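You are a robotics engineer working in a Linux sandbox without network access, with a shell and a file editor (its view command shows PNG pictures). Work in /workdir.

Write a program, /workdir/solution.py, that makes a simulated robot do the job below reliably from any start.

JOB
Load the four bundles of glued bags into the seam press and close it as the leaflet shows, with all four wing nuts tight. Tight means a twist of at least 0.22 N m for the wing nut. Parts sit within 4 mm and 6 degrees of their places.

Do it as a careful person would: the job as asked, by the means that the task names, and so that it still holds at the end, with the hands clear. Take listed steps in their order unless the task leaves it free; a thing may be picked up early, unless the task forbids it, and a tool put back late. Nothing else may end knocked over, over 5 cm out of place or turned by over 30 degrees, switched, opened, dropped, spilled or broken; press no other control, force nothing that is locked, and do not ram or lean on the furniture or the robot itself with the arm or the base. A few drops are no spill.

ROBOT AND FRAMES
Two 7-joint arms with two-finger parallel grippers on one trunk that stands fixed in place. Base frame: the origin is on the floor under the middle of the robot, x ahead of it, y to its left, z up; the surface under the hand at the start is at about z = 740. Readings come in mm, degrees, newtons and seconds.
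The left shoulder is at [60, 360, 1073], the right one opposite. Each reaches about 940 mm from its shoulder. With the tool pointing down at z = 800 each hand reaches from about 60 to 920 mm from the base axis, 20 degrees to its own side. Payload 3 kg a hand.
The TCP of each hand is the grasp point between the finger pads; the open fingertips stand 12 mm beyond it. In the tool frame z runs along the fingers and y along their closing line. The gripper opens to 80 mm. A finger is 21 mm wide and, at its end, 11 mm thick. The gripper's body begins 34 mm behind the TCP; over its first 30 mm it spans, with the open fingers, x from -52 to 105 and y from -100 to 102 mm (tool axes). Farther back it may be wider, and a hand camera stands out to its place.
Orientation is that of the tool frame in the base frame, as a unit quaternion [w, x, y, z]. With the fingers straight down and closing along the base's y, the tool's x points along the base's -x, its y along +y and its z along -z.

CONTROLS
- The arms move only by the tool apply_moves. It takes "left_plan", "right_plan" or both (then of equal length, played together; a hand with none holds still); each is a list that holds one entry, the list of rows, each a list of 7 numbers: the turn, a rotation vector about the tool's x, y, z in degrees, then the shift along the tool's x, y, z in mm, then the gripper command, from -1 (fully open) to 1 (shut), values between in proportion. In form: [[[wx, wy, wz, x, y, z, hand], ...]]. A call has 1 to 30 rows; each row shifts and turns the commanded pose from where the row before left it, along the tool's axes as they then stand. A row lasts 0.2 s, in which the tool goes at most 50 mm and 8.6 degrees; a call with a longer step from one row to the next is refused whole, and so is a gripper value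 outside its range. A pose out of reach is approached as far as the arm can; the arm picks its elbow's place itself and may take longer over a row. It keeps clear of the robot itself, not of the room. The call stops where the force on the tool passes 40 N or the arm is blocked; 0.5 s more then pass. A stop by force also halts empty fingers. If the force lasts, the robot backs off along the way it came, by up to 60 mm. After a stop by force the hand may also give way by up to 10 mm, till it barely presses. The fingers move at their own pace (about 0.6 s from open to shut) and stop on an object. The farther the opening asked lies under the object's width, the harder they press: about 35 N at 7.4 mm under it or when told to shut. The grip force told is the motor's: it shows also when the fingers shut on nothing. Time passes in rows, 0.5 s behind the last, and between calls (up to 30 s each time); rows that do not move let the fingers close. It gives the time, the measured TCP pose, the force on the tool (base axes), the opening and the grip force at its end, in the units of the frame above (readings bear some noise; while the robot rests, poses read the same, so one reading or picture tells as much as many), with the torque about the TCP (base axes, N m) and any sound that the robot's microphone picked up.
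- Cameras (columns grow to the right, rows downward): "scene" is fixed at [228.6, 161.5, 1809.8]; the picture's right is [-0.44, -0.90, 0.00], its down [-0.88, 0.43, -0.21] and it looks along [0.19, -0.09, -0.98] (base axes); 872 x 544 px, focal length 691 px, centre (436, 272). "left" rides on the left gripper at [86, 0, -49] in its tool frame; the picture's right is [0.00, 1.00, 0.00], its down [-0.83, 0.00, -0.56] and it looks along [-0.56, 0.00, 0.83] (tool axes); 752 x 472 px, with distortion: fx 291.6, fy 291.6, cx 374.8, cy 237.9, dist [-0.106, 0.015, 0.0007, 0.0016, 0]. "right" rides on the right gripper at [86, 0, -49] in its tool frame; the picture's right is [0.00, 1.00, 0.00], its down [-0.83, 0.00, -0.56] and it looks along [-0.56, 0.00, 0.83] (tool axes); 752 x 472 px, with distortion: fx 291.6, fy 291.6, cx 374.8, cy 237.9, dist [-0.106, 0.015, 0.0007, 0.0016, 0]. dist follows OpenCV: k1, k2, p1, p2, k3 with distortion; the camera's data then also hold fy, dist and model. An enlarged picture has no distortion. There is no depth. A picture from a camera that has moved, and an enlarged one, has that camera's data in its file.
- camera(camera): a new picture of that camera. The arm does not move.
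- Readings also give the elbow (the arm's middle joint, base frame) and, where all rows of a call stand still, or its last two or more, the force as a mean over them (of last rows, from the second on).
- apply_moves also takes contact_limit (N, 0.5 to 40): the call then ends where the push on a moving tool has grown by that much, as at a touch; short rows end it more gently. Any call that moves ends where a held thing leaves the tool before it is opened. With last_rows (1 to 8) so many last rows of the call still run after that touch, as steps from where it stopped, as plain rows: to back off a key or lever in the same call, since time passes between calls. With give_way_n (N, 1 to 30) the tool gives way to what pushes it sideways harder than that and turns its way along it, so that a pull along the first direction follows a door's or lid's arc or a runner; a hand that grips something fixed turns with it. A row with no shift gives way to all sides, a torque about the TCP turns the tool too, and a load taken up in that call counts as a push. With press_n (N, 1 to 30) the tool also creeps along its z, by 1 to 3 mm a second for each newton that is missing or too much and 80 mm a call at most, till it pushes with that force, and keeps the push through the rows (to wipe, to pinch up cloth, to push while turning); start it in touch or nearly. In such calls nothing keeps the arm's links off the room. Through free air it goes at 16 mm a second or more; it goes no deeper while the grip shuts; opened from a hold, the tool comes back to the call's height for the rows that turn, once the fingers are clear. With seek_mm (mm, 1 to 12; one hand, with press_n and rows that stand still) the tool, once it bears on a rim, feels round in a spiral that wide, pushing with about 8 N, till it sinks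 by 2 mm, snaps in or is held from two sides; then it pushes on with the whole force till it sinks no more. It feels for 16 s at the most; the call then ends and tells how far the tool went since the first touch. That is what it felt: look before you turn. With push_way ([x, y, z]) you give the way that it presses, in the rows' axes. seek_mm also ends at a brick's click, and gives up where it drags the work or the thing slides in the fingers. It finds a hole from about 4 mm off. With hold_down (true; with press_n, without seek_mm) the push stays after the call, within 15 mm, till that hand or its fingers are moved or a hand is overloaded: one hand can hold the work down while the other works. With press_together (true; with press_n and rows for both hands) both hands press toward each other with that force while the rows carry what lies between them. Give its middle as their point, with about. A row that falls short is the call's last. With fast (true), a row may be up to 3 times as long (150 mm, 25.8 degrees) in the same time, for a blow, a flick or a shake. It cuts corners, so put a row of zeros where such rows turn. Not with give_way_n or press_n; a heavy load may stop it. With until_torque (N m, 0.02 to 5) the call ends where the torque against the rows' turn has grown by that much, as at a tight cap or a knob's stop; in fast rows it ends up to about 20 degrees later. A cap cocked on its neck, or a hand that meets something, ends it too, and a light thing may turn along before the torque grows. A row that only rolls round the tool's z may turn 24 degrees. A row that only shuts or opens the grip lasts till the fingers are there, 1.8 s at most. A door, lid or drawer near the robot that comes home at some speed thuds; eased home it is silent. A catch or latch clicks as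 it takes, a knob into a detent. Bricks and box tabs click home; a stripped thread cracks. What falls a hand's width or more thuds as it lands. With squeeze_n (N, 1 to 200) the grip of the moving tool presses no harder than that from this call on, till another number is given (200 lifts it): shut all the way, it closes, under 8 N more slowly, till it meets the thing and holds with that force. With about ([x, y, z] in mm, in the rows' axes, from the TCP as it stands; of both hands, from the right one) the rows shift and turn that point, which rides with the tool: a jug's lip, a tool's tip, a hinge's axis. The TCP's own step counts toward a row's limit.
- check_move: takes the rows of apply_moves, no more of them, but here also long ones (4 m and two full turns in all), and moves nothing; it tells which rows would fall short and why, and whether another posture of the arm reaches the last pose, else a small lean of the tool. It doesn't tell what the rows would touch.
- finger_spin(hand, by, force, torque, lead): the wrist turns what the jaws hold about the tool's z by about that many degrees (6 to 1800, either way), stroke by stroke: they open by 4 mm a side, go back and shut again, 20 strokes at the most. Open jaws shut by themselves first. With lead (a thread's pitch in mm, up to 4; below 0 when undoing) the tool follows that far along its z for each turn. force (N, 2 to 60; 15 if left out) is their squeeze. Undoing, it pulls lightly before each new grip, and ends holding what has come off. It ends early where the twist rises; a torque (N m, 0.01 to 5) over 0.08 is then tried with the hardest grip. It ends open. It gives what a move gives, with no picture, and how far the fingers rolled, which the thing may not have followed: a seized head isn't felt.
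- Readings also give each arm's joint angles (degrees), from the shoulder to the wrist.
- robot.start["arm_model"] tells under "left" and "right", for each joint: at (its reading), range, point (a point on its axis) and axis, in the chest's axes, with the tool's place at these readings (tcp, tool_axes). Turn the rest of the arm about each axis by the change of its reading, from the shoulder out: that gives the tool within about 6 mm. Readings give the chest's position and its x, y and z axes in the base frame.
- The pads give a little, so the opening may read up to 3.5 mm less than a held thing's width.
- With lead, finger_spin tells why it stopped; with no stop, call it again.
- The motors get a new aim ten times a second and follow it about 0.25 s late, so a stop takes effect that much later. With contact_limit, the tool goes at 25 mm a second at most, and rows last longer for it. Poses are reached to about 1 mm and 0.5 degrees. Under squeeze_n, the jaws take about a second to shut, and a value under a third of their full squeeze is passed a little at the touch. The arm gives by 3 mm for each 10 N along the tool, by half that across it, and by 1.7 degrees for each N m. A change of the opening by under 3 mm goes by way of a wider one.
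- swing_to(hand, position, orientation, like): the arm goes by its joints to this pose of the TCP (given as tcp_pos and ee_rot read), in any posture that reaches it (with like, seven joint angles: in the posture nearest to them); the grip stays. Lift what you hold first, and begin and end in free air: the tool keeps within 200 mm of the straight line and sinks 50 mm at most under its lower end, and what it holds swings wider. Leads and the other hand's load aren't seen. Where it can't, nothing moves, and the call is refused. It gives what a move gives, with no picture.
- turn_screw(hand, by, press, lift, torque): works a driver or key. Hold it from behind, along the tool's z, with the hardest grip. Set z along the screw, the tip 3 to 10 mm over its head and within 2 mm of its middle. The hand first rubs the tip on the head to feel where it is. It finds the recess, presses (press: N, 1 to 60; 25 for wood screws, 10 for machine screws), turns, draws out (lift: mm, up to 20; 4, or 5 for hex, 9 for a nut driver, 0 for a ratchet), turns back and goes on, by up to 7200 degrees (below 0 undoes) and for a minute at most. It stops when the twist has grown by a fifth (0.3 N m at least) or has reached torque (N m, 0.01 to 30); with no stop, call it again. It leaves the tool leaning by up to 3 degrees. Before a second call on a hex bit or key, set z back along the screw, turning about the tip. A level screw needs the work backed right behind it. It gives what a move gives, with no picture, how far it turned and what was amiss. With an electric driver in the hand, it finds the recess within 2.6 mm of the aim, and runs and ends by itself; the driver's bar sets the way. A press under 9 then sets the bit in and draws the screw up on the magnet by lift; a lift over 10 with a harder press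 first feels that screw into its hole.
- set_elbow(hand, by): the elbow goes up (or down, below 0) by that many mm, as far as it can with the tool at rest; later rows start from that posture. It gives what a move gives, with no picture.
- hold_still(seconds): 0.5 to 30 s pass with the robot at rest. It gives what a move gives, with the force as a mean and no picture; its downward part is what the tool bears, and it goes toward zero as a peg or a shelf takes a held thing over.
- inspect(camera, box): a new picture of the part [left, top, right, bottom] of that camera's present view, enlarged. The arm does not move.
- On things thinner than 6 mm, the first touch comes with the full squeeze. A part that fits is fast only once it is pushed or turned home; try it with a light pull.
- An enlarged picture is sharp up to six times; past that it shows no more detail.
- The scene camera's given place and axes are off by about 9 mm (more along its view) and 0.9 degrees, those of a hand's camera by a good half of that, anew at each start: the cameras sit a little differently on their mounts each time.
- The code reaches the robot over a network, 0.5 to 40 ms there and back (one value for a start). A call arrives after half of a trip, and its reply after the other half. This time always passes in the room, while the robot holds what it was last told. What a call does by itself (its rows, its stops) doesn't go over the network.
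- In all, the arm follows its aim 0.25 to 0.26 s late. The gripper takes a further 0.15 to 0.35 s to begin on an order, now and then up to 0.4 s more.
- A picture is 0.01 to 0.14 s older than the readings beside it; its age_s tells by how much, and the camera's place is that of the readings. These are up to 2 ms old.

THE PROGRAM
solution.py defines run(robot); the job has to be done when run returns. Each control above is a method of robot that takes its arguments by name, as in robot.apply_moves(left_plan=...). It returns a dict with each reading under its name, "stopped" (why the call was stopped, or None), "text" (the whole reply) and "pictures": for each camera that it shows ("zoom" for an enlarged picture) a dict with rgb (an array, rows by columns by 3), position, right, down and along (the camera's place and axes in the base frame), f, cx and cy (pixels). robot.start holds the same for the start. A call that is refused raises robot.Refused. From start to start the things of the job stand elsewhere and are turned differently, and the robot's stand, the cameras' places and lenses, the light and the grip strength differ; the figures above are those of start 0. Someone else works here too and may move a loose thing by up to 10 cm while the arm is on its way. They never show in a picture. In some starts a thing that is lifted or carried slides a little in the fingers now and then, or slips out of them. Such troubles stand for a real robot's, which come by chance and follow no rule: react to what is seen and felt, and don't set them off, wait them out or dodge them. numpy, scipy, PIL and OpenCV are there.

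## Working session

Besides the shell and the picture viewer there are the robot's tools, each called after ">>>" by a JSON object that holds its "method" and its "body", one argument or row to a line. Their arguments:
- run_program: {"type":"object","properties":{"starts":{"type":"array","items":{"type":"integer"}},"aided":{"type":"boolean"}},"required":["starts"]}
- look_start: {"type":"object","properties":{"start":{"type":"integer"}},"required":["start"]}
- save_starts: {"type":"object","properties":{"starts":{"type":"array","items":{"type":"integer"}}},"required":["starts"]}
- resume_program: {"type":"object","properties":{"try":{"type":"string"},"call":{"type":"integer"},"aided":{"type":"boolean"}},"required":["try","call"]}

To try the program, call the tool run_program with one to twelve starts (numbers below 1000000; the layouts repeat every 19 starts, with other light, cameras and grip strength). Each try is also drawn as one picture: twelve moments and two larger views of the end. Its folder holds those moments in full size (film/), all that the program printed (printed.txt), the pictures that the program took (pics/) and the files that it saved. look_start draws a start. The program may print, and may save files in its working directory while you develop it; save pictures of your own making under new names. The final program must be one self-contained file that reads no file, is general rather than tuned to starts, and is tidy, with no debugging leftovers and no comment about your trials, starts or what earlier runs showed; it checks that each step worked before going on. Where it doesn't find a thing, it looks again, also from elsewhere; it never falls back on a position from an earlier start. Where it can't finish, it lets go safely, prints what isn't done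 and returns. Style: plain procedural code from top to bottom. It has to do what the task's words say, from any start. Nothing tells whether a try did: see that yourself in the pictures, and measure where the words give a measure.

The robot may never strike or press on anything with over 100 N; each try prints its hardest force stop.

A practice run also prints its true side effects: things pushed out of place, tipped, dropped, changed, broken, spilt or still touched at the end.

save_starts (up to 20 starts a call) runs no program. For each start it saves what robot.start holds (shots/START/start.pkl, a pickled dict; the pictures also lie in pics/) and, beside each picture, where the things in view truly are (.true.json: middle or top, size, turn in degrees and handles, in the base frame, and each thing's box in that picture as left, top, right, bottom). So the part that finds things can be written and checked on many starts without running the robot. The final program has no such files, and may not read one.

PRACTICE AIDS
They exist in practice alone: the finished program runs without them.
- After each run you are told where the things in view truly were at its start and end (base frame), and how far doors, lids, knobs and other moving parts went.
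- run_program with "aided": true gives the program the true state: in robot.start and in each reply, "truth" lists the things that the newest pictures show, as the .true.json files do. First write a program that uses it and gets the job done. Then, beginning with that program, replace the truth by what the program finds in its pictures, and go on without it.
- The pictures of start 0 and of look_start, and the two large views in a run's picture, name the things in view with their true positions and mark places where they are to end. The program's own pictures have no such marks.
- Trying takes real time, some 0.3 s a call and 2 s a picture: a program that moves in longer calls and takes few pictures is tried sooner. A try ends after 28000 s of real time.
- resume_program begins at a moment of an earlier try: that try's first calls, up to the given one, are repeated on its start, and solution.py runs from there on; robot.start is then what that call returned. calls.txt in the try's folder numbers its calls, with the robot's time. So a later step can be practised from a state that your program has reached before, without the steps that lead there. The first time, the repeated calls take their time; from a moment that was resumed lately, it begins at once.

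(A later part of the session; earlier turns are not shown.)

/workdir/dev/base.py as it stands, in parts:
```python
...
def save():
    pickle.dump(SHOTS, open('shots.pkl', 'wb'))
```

>>> {"method": "run_program", "body": {
  "starts": [126,127,128,129,130,131,132,133,137,138,139,142]
}}

```text
start 126: the program ran to its end; ended at 1861 s after 911 calls; force stops 0; side effects: none; picture: runs/063_start126/film.png
truly, at the start (base frame, mm): press bed middle [446.0, 43.0, 794.0], turned -90.0 degrees; glued sleeve bundle middle [352.0, -196.0, 749.0], turned -89.0 degrees; glued sleeve bundle middle [466.0, -219.0, 749.0], turned -91.0 degrees; thin middle board middle [412.0, 316.0, 748.0], turned -86.0 degrees; glued sleeve bundle middle [544.0, -198.0, 749.0], turned -91.0 degrees; glued sleeve bundle middle [676.0, -165.0, 749.0], turned -177.0 degrees; green top board middle [620.0, 402.0, 756.0], turned -80.0 degrees; clamp bar middle [567.0, 94.0, 746.0], turned 8.0 degrees; clamp bar middle [622.0, 134.0, 746.0], turned 3.0 degrees; thick washer middle [335.0, 95.0, 744.0], turned -98.0 degrees; thick washer middle [698.0, 65.0, 744.0], turned 54.0 degrees; thick washer middle [652.0, -273.0, 744.0], turned -7.0 degrees; thick washer middle [643.0, -29.0, 744.0], turned -93.0 degrees; wing nut middle [657.0, -79.0, 751.0], turned 11.0 degrees; wing nut middle [686.0, 213.0, 751.0], turned -58.0 degrees; wing nut middle [732.0, -292.0, 751.0], turned -78.0 degrees
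truly, at the end (base frame, mm): press bed middle [445.0, 41.0, 794.0], turned -89.0 degrees; thin middle board middle [446.0, 41.0, 790.0], turned -89.0 degrees; green top board middle [446.0, 42.0, 821.0], turned -89.0 degrees; clamp bar middle [443.0, 141.0, 823.0], turned 91.0 degrees; clamp bar middle [447.0, -58.0, 823.0], turned -89.0 degrees; thick washer middle [391.0, -59.0, 834.0], turned -133.0 degrees; thick washer middle [500.0, 143.0, 833.0], turned 36.0 degrees; thick washer middle [503.0, -57.0, 833.0], turned -13.0 degrees; thick washer middle [388.0, 141.0, 834.0], turned -87.0 degrees; wing nut middle [387.0, 140.0, 850.0], turned 125.0 degrees; wing nut middle [499.0, 142.0, 849.0], turned -9.0 degrees; wing nut middle [390.0, -60.0, 849.0], turned -62.0 degrees; wing nut middle [502.0, -58.0, 849.0], turned 127.0 degrees
The press is loaded and closed, and all four wing nuts are tight.

start 127: the program ran to its end; ended at 1774 s after 898 calls; force stops 0; side effects: none; picture: runs/063_start127/film.png
truly, at the start (base frame, mm): press bed middle [356.0, -50.0, 794.0], turned -90.0 degrees; glued sleeve bundle middle [321.0, -297.0, 749.0], turned -91.0 degrees; glued sleeve bundle middle [429.0, -283.0, 749.0], turned -94.0 degrees; thin middle board middle [357.0, 309.0, 748.0], turned -88.0 degrees; glued sleeve bundle middle [507.0, -266.0, 749.0], turned 90.0 degrees; glued sleeve bundle middle [706.0, -327.0, 749.0], turned 148.0 degrees; green top board middle [546.0, 354.0, 756.0], turned -85.0 degrees; clamp bar middle [477.0, 15.0, 746.0], turned -6.0 degrees; clamp bar middle [548.0, 44.0, 746.0], turned 12.0 degrees; thick washer middle [326.0, 127.0, 744.0], turned 74.0 degrees; thick washer middle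 [495.0, 177.0, 744.0], turned -67.0 degrees; thick washer middle [536.0, -85.0, 744.0], turned -176.0 degrees; thick washer middle [562.0, -301.0, 744.0], turned 93.0 degrees; wing nut middle [648.0, 74.0, 751.0], turned -119.0 degrees; wing nut middle [414.0, 138.0, 751.0], turned 66.0 degrees; wing nut middle [552.0, -148.0, 751.0], turned -61.0 degrees
truly, at the end (base frame, mm): press bed middle [355.0, -49.0, 794.0], turned -92.0 degrees; thin middle board middle [356.0, -50.0, 790.0], turned -92.0 degrees; green top board middle [355.0, -49.0, 822.0], turned -92.0 degrees; clamp bar middle [353.0, -149.0, 824.0], turned -92.0 degrees; clamp bar middle [359.0, 51.0, 824.0], turned 88.0 degrees; thick washer middle [415.0, 49.0, 834.0], turned 80.0 degrees; thick washer middle [408.0, -150.0, 834.0], turned -71.0 degrees; thick washer middle [296.0, -147.0, 834.0], turned -173.0 degrees; thick washer middle [303.0, 53.0, 834.0], turned 87.0 degrees; wing nut middle [296.0, -147.0, 850.0], turned -33.0 degrees; wing nut middle [415.0, 49.0, 850.0], turned -171.0 degrees; wing nut middle [408.0, -151.0, 850.0], turned 62.0 degrees; wing nut middle [303.0, 53.0, 850.0], turned -2.0 degrees
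The bundle is not where it was seen; looking again.
The press is loaded and closed, and all four wing nuts are tight.

start 128: the program ran to its end; ended at 2078 s after 1048 calls; force stops 0; side effects: none; picture: runs/063_start128/film.png
truly, at the start (base frame, mm): press bed middle [383.0, 40.0, 794.0], turned -90.0 degrees; glued sleeve bundle middle [313.0, -238.0, 749.0], turned -91.0 degrees; glued sleeve bundle middle [397.0, -254.0, 749.0], turned -87.0 degrees; thin middle board middle [370.0, 314.0, 748.0], turned -86.0 degrees; glued sleeve bundle middle [497.0, -358.0, 749.0], turned -109.0 degrees; glued sleeve bundle middle [642.0, -317.0, 749.0], turned -111.0 degrees; green top board middle [617.0, 415.0, 756.0], turned 95.0 degrees; clamp bar middle [514.0, 17.0, 746.0], turned 11.0 degrees; clamp bar middle [599.0, 28.0, 746.0], turned -23.0 degrees; thick washer middle [550.0, -136.0, 744.0], turned -40.0 degrees; thick washer middle [270.0, 107.0, 744.0], turned -149.0 degrees; thick washer middle [275.0, -128.0, 744.0], turned -119.0 degrees; thick washer middle [453.0, -129.0, 744.0], turned -81.0 degrees; wing nut middle [617.0, 178.0, 751.0], turned -52.0 degrees; wing nut middle [553.0, 193.0, 751.0], turned -25.0 degrees; wing nut middle [679.0, 35.0, 751.0], turned -125.0 degrees
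truly, at the end (base frame, mm): press bed middle [379.0, 38.0, 794.0], turned -90.0 degrees; thin middle board middle [380.0, 40.0, 790.0], turned -90.0 degrees; green top board middle [380.0, 40.0, 821.0], turned 90.0 degrees; clamp bar middle [380.0, -61.0, 823.0], turned 90.0 degrees; clamp bar middle [380.0, 139.0, 823.0], turned 90.0 degrees; thick washer middle [324.0, 138.0, 834.0], turned -7.0 degrees; thick washer middle [435.0, 139.0, 833.0], turned -125.0 degrees; thick washer middle [436.0, -60.0, 833.0], turned -120.0 degrees; thick washer middle [323.0, -61.0, 834.0], turned -84.0 degrees; wing nut middle [323.0, -62.0, 849.0], turned -121.0 degrees; wing nut middle [435.0, -61.0, 849.0], turned -59.0 degrees; wing nut middle [323.0, 138.0, 850.0], turned -60.0 degrees; wing nut middle [435.0, 139.0, 849.0], turned 40.0 degrees
The washer is not where it was seen; looking again.
The clamp bar slipped out of the fingers; looking again.
The wing nut slipped out of the fingers; looking again.
The press is loaded and closed, and all four wing nuts are tight.

start 129: the program ran to its end; ended at 2226 s after 1134 calls; force stops 0; side effects: none; picture: runs/063_start129/film.png
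truly, at the start (base frame, mm): press bed middle [371.0, 55.0, 794.0], turned -92.0 degrees; glued sleeve bundle middle [336.0, -234.0, 749.0], turned -88.0 degrees; glued sleeve bundle middle [410.0, -235.0, 749.0], turned -90.0 degrees; thin middle board middle [361.0, 378.0, 748.0], turned -92.0 degrees; glued sleeve bundle middle [484.0, -268.0, 749.0], turned -91.0 degrees; glued sleeve bundle middle [636.0, -310.0, 749.0], turned -144.0 degrees; green top board middle [540.0, 321.0, 756.0], turned -90.0 degrees; clamp bar middle [520.0, -50.0, 746.0], turned -175.0 degrees; clamp bar middle [584.0, 25.0, 746.0], turned 7.0 degrees; thick washer middle [632.0, 90.0, 744.0], turned -93.0 degrees; thick washer middle [536.0, 135.0, 744.0], turned 18.0 degrees; thick washer middle [328.0, -122.0, 744.0], turned -100.0 degrees; thick washer middle [416.0, -124.0, 744.0], turned -68.0 degrees; wing nut middle [667.0, 153.0, 751.0], turned -90.0 degrees; wing nut middle [648.0, -84.0, 751.0], turned 54.0 degrees; wing nut middle [656.0, -202.0, 751.0], turned 145.0 degrees
truly, at the end (base frame, mm): press bed middle [368.0, 52.0, 794.0], turned -92.0 degrees; glued sleeve bundle middle [406.0, 53.0, 772.0], turned -92.0 degrees; glued sleeve bundle middle [332.0, 56.0, 797.0], turned -92.0 degrees; thin middle board middle [369.0, 53.0, 790.0], turned -92.0 degrees; glued sleeve bundle middle [406.0, 52.0, 796.0], turned -92.0 degrees; glued sleeve bundle middle [332.0, 53.0, 773.0], turned -92.0 degrees; green top board middle [369.0, 53.0, 821.0], turned -92.0 degrees; clamp bar middle [365.0, -47.0, 823.0], turned 88.0 degrees; clamp bar middle [373.0, 152.0, 823.0], turned 88.0 degrees; thick washer middle [309.0, -45.0, 834.0], turned -106.0 degrees; thick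 washer middle [428.0, 150.0, 834.0], turned 7.0 degrees; thick washer middle [317.0, 155.0, 834.0], turned -101.0 degrees; thick washer middle [421.0, -49.0, 833.0], turned -86.0 degrees; wing nut middle [428.0, 150.0, 849.0], turned -178.0 degrees; wing nut middle [309.0, -46.0, 850.0], turned -95.0 degrees; wing nut middle [420.0, -50.0, 849.0], turned 138.0 degrees
The clamp bar does not go down to its place; looking again.
The clamp bar does not go onto the studs; looking again.
The press is loaded and closed, and all four wing nuts are tight.

start 130: the program ran to its end; ended at 1869 s after 934 calls; force stops 0; side effects: none; picture: runs/063_start130/film.png
truly, at the start (base frame, mm): press bed middle [375.0, 17.0, 794.0], turned -92.0 degrees; glued sleeve bundle middle [332.0, -309.0, 749.0], turned 93.0 degrees; glued sleeve bundle middle [438.0, -315.0, 749.0], turned -91.0 degrees; thin middle board middle [369.0, 315.0, 748.0], turned -88.0 degrees; glued sleeve bundle middle [514.0, -361.0, 749.0], turned 92.0 degrees; glued sleeve bundle middle [661.0, -381.0, 749.0], turned -142.0 degrees; green top board middle [569.0, 312.0, 756.0], turned -84.0 degrees; clamp bar middle [493.0, 75.0, 746.0], turned 179.0 degrees; clamp bar middle [564.0, 39.0, 746.0], turned -3.0 degrees; thick washer middle [621.0, 109.0, 744.0], turned -11.0 degrees; thick washer middle [655.0, 64.0, 744.0], turned -173.0 degrees; thick washer middle [429.0, -152.0, 744.0], turned -100.0 degrees; thick washer middle [506.0, -88.0, 744.0], turned 47.0 degrees; wing nut middle [601.0, 161.0, 751.0], turned -4.0 degrees; wing nut middle [584.0, -115.0, 751.0], turned -48.0 degrees; wing nut middle [522.0, -220.0, 751.0], turned 28.0 degrees
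truly, at the end (base frame, mm): press bed middle [372.0, 17.0, 794.0], turned -92.0 degrees; thin middle board middle [372.0, 17.0, 790.0], turned -92.0 degrees; green top board middle [372.0, 18.0, 821.0], turned -92.0 degrees; clamp bar middle [378.0, 118.0, 823.0], turned -92.0 degrees; clamp bar middle [369.0, -82.0, 823.0], turned -92.0 degrees; thick washer middle [321.0, 119.0, 834.0], turned -18.0 degrees; thick washer middle [312.0, -80.0, 834.0], turned 169.0 degrees; thick washer middle [424.0, -84.0, 834.0], turned -105.0 degrees; thick washer middle [433.0, 115.0, 834.0], turned 31.0 degrees; wing nut middle [424.0, -85.0, 849.0], turned -3.0 degrees; wing nut middle [312.0, -81.0, 849.0], turned -32.0 degrees; wing nut middle [321.0, 119.0, 850.0], turned 127.0 degrees; wing nut middle [433.0, 114.0, 849.0], turned 171.0 degrees
The clamp bar is not where it was seen; looking again.
The press is loaded and closed, and all four wing nuts are tight.

start 131: the program ran to its end; ended at 1873 s after 917 calls; force stops 0; side effects: none; picture: runs/063_start131/film.png
truly, at the start (base frame, mm): press bed middle [299.0, -2.0, 794.0], turned -90.0 degrees; glued sleeve bundle middle [258.0, -321.0, 749.0], turned -94.0 degrees; glued sleeve bundle middle [344.0, -336.0, 749.0], turned -86.0 degrees; thin middle board middle [316.0, 286.0, 748.0], turned -91.0 degrees; glued sleeve bundle middle [435.0, -248.0, 749.0], turned -94.0 degrees; glued sleeve bundle middle [531.0, -290.0, 749.0], turned -98.0 degrees; green top board middle [495.0, 283.0, 756.0], turned -90.0 degrees; clamp bar middle [464.0, -42.0, 746.0], turned 1.0 degrees; clamp bar middle [411.0, -25.0, 746.0], turned 1.0 degrees; thick washer middle [549.0,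 66.0, 744.0], turned 55.0 degrees; thick washer middle [434.0, 115.0, 744.0], turned -129.0 degrees; thick washer middle [570.0, -405.0, 744.0], turned 170.0 degrees; thick washer middle [627.0, -228.0, 744.0], turned 152.0 degrees; wing nut middle [538.0, 17.0, 751.0], turned 13.0 degrees; wing nut middle [569.0, 121.0, 751.0], turned 21.0 degrees; wing nut middle [539.0, -44.0, 751.0], turned -62.0 degrees
truly, at the end (base frame, mm): press bed middle [300.0, 0.0, 794.0], turned -93.0 degrees; thin middle board middle [300.0, 0.0, 790.0], turned -93.0 degrees; green top board middle [302.0, 2.0, 821.0], turned -93.0 degrees; clamp bar middle [296.0, -98.0, 823.0], turned -93.0 degrees; clamp bar middle [307.0, 101.0, 823.0], turned 87.0 degrees; thick washer middle [362.0, 97.0, 834.0], turned 73.0 degrees; thick washer middle [239.0, -96.0, 834.0], turned -119.0 degrees; thick washer middle [251.0, 103.0, 834.0], turned 169.0 degrees; thick washer middle [351.0, -102.0, 834.0], turned 148.0 degrees; wing nut middle [250.0, 103.0, 850.0], turned -137.0 degrees; wing nut middle [239.0, -96.0, 849.0], turned -144.0 degrees; wing nut middle [350.0, -103.0, 849.0], turned -2.0 degrees; wing nut middle [362.0, 97.0, 850.0], turned 78.0 degrees
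The press is loaded and closed, and all four wing nuts are tight.

start 132: the program ran to its end; ended at 1834 s after 922 calls; force stops 0; side effects: none; picture: runs/063_start132/film.png
truly, at the start (base frame, mm): press bed middle [371.0, -27.0, 794.0], turned 103.0 degrees; glued sleeve bundle middle [324.0, -269.0, 749.0], turned -95.0 degrees; glued sleeve bundle middle [421.0, -394.0, 749.0], turned -91.0 degrees; thin middle board middle [370.0, 287.0, 748.0], turned -87.0 degrees; glued sleeve bundle middle [507.0, -276.0, 749.0], turned -93.0 degrees; glued sleeve bundle middle [584.0, -285.0, 749.0], turned -90.0 degrees; green top board middle [554.0, 294.0, 756.0], turned -85.0 degrees; clamp bar middle [517.0, -6.0, 746.0], turned 173.0 degrees; clamp bar middle [574.0, -31.0, 746.0], turned -6.0 degrees; thick washer middle [517.0, 135.0, 744.0], turned -100.0 degrees; thick washer middle [664.0, -72.0, 744.0], turned -73.0 degrees; thick washer middle [567.0, -152.0, 744.0], turned 72.0 degrees; thick washer middle [526.0, -145.0, 744.0], turned 180.0 degrees; wing nut middle [637.0, 99.0, 751.0], turned 142.0 degrees; wing nut middle [371.0, 138.0, 751.0], turned 8.0 degrees; wing nut middle [567.0, 124.0, 751.0], turned -54.0 degrees
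truly, at the end (base frame, mm): press bed middle [368.0, -27.0, 794.0], turned 102.0 degrees; glued sleeve bundle middle [331.0, -35.0, 797.0], turned -79.0 degrees; thin middle board middle [368.0, -28.0, 790.0], turned -78.0 degrees; glued sleeve bundle middle [332.0, -36.0, 773.0], turned -78.0 degrees; green top board middle [369.0, -27.0, 822.0], turned -78.0 degrees; clamp bar middle [389.0, -124.0, 824.0], turned -78.0 degrees; clamp bar middle [348.0, 70.0, 824.0], turned -78.0 degrees; thick washer middle [333.0, -136.0, 834.0], turned -97.0 degrees; thick washer middle [402.0, 81.0, 834.0], turned -52.0 degrees; thick washer middle [293.0, 59.0, 834.0], turned 72.0 degrees; thick washer middle [443.0, -113.0, 834.0], turned 169.0 degrees; wing nut middle [333.0, -137.0, 850.0], turned -144.0 degrees; wing nut middle [402.0, 82.0, 850.0], turned -94.0 degrees; wing nut middle [443.0, -114.0, 850.0], turned 45.0 degrees; wing nut middle [292.0, 59.0, 850.0], turned -107.0 degrees
The washer is not where it was seen; looking again.
The press is loaded and closed, and all four wing nuts are tight.

start 133: the program ran to its end; ended at 2223 s after 1135 calls; force stops 0; side effects: none; picture: runs/063_start133/film.png
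truly, at the start (base frame, mm): press bed middle [400.0, 74.0, 794.0], turned -89.0 degrees; glued sleeve bundle middle [327.0, -224.0, 749.0], turned 99.0 degrees; glued sleeve bundle middle [410.0, -185.0, 749.0], turned -90.0 degrees; thin middle board middle [352.0, 367.0, 748.0], turned -91.0 degrees; glued sleeve bundle middle [482.0, -154.0, 749.0], turned -90.0 degrees; glued sleeve bundle middle [576.0, -181.0, 749.0], turned -90.0 degrees; green top board middle [562.0, 428.0, 756.0], turned -98.0 degrees; clamp bar middle [513.0, 90.0, 746.0], turned 0.0 degrees; clamp bar middle [586.0, -10.0, 746.0], turned 21.0 degrees; thick washer middle [655.0, 36.0, 744.0], turned -62.0 degrees; thick washer middle [630.0, 179.0, 744.0], turned -171.0 degrees; thick washer middle [289.0, -89.0, 744.0], turned -67.0 degrees; thick washer middle [662.0, 231.0, 744.0], turned 87.0 degrees; wing nut middle [531.0, 228.0, 751.0], turned 117.0 degrees; wing nut middle [572.0, 157.0, 751.0], turned 147.0 degrees; wing nut middle [269.0, 88.0, 751.0], turned 80.0 degrees
truly, at the end (base frame, mm): press bed middle [396.0, 73.0, 794.0], turned -89.0 degrees; thin middle board middle [396.0, 74.0, 790.0], turned -89.0 degrees; green top board middle [397.0, 73.0, 821.0], turned -89.0 degrees; clamp bar middle [394.0, 173.0, 823.0], turned 91.0 degrees; clamp bar middle [398.0, -26.0, 823.0], turned 91.0 degrees; thick washer middle [449.0, 174.0, 834.0], turned -78.0 degrees; thick washer middle [338.0, 172.0, 834.0], turned 175.0 degrees; thick washer middle [453.0, -24.0, 833.0], turned -71.0 degrees; thick washer middle [342.0, -27.0, 834.0], turned 24.0 degrees; wing nut middle [454.0, -26.0, 849.0], turned 143.0 degrees; wing nut middle [337.0, 172.0, 850.0],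 turned -161.0 degrees; wing nut middle [449.0, 174.0, 849.0], turned -172.0 degrees; wing nut middle [342.0, -28.0, 850.0], turned -27.0 degrees
The washer slipped out of the fingers; looking again.
The wing nut slipped out of the fingers; looking again.
The press is loaded and closed, and all four wing nuts are tight.

start 137: the program ran to its end; ended at 1907 s after 937 calls; force stops 0; side effects: none; picture: runs/063_start137/film.png
truly, at the start (base frame, mm): press bed middle [383.0, -10.0, 794.0], turned -90.0 degrees; glued sleeve bundle middle [303.0, -358.0, 749.0], turned -98.0 degrees; glued sleeve bundle middle [419.0, -329.0, 749.0], turned -96.0 degrees; thin middle board middle [371.0, 311.0, 748.0], turned -79.0 degrees; glued sleeve bundle middle [510.0, -278.0, 749.0], turned -88.0 degrees; glued sleeve bundle middle [602.0, -297.0, 749.0], turned -90.0 degrees; green top board middle [657.0, 359.0, 756.0], turned -38.0 degrees; clamp bar middle [522.0, 85.0, 746.0], turned -3.0 degrees; clamp bar middle [568.0, -10.0, 746.0], turned 0.0 degrees; thick washer middle [636.0, 11.0, 744.0], turned 175.0 degrees; thick washer middle [267.0, -28.0, 744.0], turned -52.0 degrees; thick washer middle [643.0, -30.0, 744.0], turned 83.0 degrees; thick washer middle [571.0, 163.0, 744.0], turned -147.0 degrees; wing nut middle [503.0, -77.0, 751.0], turned 109.0 degrees; wing nut middle [635.0, 72.0, 751.0], turned 177.0 degrees; wing nut middle [617.0, -166.0, 751.0], turned -104.0 degrees
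truly, at the end (base frame, mm): press bed middle [381.0, -12.0, 794.0], turned -90.0 degrees; thin middle board middle [382.0, -13.0, 790.0], turned -90.0 degrees; green top board middle [382.0, -13.0, 822.0], turned -90.0 degrees; clamp bar middle [381.0, -111.0, 824.0], turned -91.0 degrees; clamp bar middle [382.0, 88.0, 824.0], turned 90.0 degrees; thick washer middle [326.0, -112.0, 834.0], turned 179.0 degrees; thick washer middle [437.0, 87.0, 834.0], turned -105.0 degrees; thick washer middle [326.0, 87.0, 834.0], turned 79.0 degrees; thick washer middle [437.0, -113.0, 834.0], turned -149.0 degrees; wing nut middle [326.0, 88.0, 850.0], turned -62.0 degrees; wing nut middle [437.0, -112.0, 850.0], turned -22.0 degrees; wing nut middle [325.0, -112.0, 850.0], turned 93.0 degrees; wing nut middle [438.0, 88.0, 850.0], turned -98.0 degrees
The press is loaded and closed, and all four wing nuts are tight.

start 138: the program ran to its end; ended at 1757 s after 892 calls; force stops 0; side effects: none; picture: runs/063_start138/film.png
truly, at the start (base frame, mm): press bed middle [330.0, 4.0, 794.0], turned -89.0 degrees; glued sleeve bundle middle [286.0, -385.0, 749.0], turned -90.0 degrees; glued sleeve bundle middle [363.0, -311.0, 749.0], turned -88.0 degrees; thin middle board middle [300.0, 285.0, 748.0], turned -87.0 degrees; glued sleeve bundle middle [454.0, -281.0, 749.0], turned -88.0 degrees; glued sleeve bundle middle [529.0, -281.0, 749.0], turned -91.0 degrees; green top board middle [493.0, 295.0, 756.0], turned -92.0 degrees; clamp bar middle [495.0, 62.0, 746.0], turned 25.0 degrees; clamp bar middle [530.0, -131.0, 746.0], turned -77.0 degrees; thick washer middle [489.0, -41.0, 744.0], turned -96.0 degrees; thick washer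 middle [670.0, -288.0, 744.0], turned 137.0 degrees; thick washer middle [593.0, -302.0, 744.0], turned -75.0 degrees; wing nut middle [568.0, 15.0, 751.0], turned -109.0 degrees; wing nut middle [586.0, 111.0, 751.0], turned 52.0 degrees; wing nut middle [604.0, 269.0, 751.0], turned -81.0 degrees; wing nut middle [589.0, -64.0, 751.0], turned -95.0 degrees
truly, at the end (base frame, mm): press bed middle [328.0, 3.0, 794.0], turned -90.0 degrees; thin middle board middle [328.0, 4.0, 790.0], turned -90.0 degrees; green top board middle [328.0, 4.0, 822.0], turned -89.0 degrees; clamp bar middle [329.0, -96.0, 824.0], turned -89.0 degrees; clamp bar middle [327.0, 104.0, 824.0], turned -89.0 degrees; thick washer middle [384.0, 104.0, 834.0], turned 55.0 degrees; thick washer middle [272.0, -96.0, 834.0], turned -96.0 degrees; thick washer middle [384.0, -95.0, 834.0], turned 141.0 degrees; thick washer middle [273.0, 104.0, 834.0], turned -82.0 degrees; wing nut middle [272.0, 103.0, 850.0], turned 22.0 degrees; wing nut middle [384.0, -97.0, 850.0], turned 63.0 degrees; wing nut middle [272.0, -97.0, 850.0], turned -38.0 degrees; wing nut middle [384.0, 103.0, 850.0], turned -66.0 degrees
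The bundle is not where it was seen; looking again.
The press is loaded and closed, and all four wing nuts are tight.

start 139: the program ran to its end; ended at 1912 s after 976 calls; force stops 0; side effects: none; picture: runs/063_start139/film.png
truly, at the start (base frame, mm): press bed middle [386.0, -1.0, 794.0], turned -82.0 degrees; glued sleeve bundle middle [312.0, -284.0, 749.0], turned -78.0 degrees; glued sleeve bundle middle [414.0, -403.0, 749.0], turned -98.0 degrees; thin middle board middle [365.0, 311.0, 748.0], turned -90.0 degrees; glued sleeve bundle middle [511.0, -312.0, 749.0], turned 92.0 degrees; glued sleeve bundle middle [584.0, -285.0, 749.0], turned -90.0 degrees; green top board middle [537.0, 310.0, 756.0], turned -90.0 degrees; clamp bar middle [514.0, -31.0, 746.0], turned -1.0 degrees; clamp bar middle [563.0, -58.0, 746.0], turned 177.0 degrees; thick washer middle [540.0, 143.0, 744.0], turned 159.0 degrees; thick washer middle [692.0, 207.0, 744.0], turned 149.0 degrees; thick washer middle [520.0, -195.0, 744.0], turned -33.0 degrees; thick washer middle [573.0, -174.0, 744.0], turned -13.0 degrees; wing nut middle [655.0, -78.0, 751.0], turned -70.0 degrees; wing nut middle [630.0, 141.0, 751.0], turned -17.0 degrees; wing nut middle [625.0, 39.0, 751.0], turned -78.0 degrees
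truly, at the end (base frame, mm): press bed middle [383.0, 1.0, 794.0], turned -82.0 degrees; thin middle board middle [384.0, 1.0, 790.0], turned -82.0 degrees; green top board middle [385.0, 0.0, 821.0], turned -82.0 degrees; clamp bar middle [371.0, 99.0, 823.0], turned 98.0 degrees; clamp bar middle [397.0, -98.0, 823.0], turned 97.0 degrees; thick washer middle [426.0, 106.0, 834.0], turned 164.0 degrees; thick washer middle [342.0, -106.0, 834.0], turned 143.0 degrees; thick washer middle [315.0, 92.0, 834.0], turned -39.0 degrees; thick washer middle [453.0, -90.0, 833.0], turned -19.0 degrees; wing nut middle [341.0, -106.0, 849.0], turned -66.0 degrees; wing nut middle [315.0, 92.0, 850.0], turned 111.0 degrees; wing nut middle [426.0, 107.0, 849.0], turned 15.0 degrees; wing nut middle [452.0, -91.0, 849.0], turned -32.0 degrees
The bundle slipped out of the fingers; looking again.
The wing nut slipped out of the fingers; looking again.
The press is loaded and closed, and all four wing nuts are tight.

start 142: the program ran to its end; ended at 1854 s after 976 calls; force stops 0; side effects: none; picture: runs/063_start142/film.png
truly, at the start (base frame, mm): press bed middle [383.0, 12.0, 794.0], turned 83.0 degrees; glued sleeve bundle middle [307.0, -375.0, 749.0], turned -69.0 degrees; glued sleeve bundle middle [410.0, -285.0, 749.0], turned -90.0 degrees; thin middle board middle [360.0, 327.0, 748.0], turned -97.0 degrees; glued sleeve bundle middle [521.0, -317.0, 749.0], turned -92.0 degrees; glued sleeve bundle middle [635.0, -343.0, 749.0], turned 105.0 degrees; green top board middle [638.0, 348.0, 756.0], turned 175.0 degrees; clamp bar middle [515.0, -57.0, 746.0], turned 0.0 degrees; clamp bar middle [581.0, -6.0, 746.0], turned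 10.0 degrees; thick washer middle [610.0, -215.0, 744.0], turned -39.0 degrees; thick washer middle [501.0, 206.0, 744.0], turned 166.0 degrees; thick washer middle [309.0, -243.0, 744.0], turned 145.0 degrees; thick washer middle [487.0, -198.0, 744.0], turned 130.0 degrees; wing nut middle [600.0, 136.0, 751.0], turned 145.0 degrees; wing nut middle [654.0, 7.0, 751.0], turned -17.0 degrees; wing nut middle [575.0, -169.0, 751.0], turned -165.0 degrees
truly, at the end (base frame, mm): press bed middle [380.0, 10.0, 794.0], turned 80.0 degrees; thin middle board middle [380.0, 10.0, 790.0], turned -99.0 degrees; green top board middle [381.0, 10.0, 822.0], turned 80.0 degrees; clamp bar middle [364.0, -89.0, 824.0], turned 80.0 degrees; clamp bar middle [398.0, 107.0, 824.0], turned 80.0 degrees; thick washer middle [452.0, 98.0, 834.0], turned -33.0 degrees; thick washer middle [418.0, -98.0, 834.0], turned 164.0 degrees; thick washer middle [308.0, -79.0, 834.0], turned 137.0 degrees; thick washer middle [342.0, 118.0, 834.0], turned 101.0 degrees; wing nut middle [342.0, 118.0, 850.0], turned 36.0 degrees; wing nut middle [307.0, -79.0, 850.0], turned 83.0 degrees; wing nut middle [418.0, -99.0, 850.0], turned -156.0 degrees; wing nut middle [452.0, 99.0, 850.0], turned 159.0 degrees
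The bundle slipped out of the fingers; looking again.
The bundle slipped out of the fingers; looking again.
The top board slipped out of the fingers; looking again.
The washer slipped out of the fingers; looking again.
The press is loaded and closed, and all four wing nuts are tight.
```

```bash
cd /workdir/runs; cmp ../solution.py ../dev/old/final2/solution.py && echo "final build in place"; python - <<'E'
from PIL import Image, ImageDraw
S=[126,127,128,129,130,131,132,133,137,138,139,142]
W=Image.new('RGB',(4*480,3*300))
for i,s in enumerate(S):
    import glob
    f=sorted(glob.glob(f'063_start{s}/film/*.png'))[-1]
    im=Image.open(f).convert('RGB').resize((480,300)); ImageDraw.Draw(im).text((4,4),str(s),fill='yellow')
    W.paste(im,((i%4)*480,(i//4)*300))
W.save('/workdir/pics/ends63.png')
E
```

```text
final build in place
```

View /workdir/pics/ends63.png

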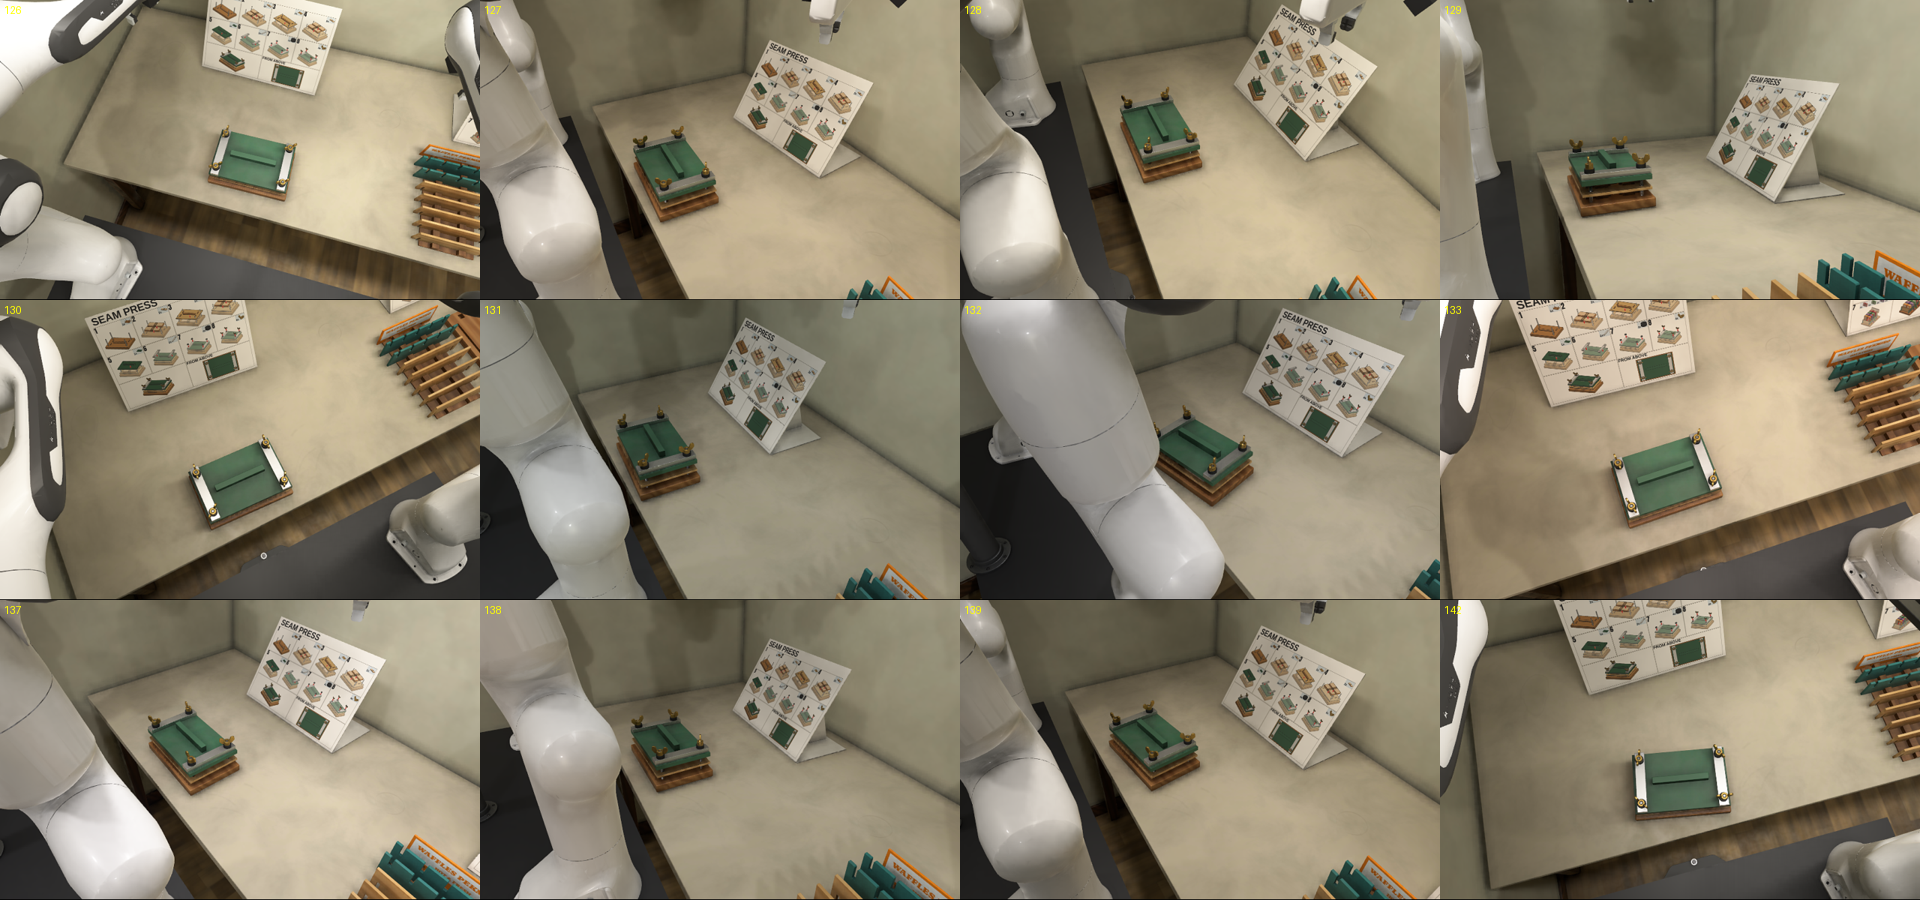

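View /workdir/runs/063_start129/film.png

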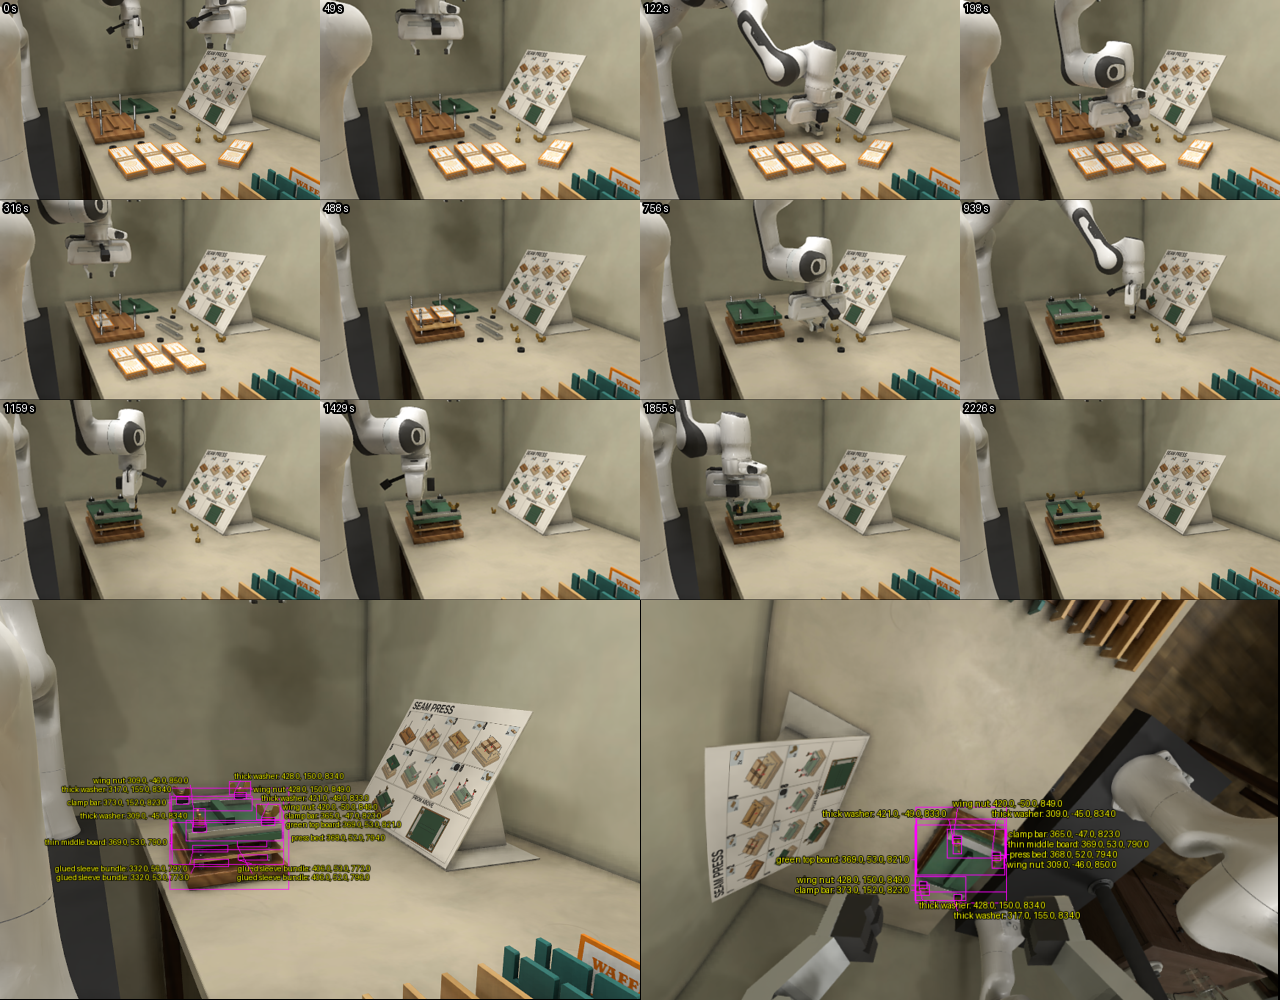

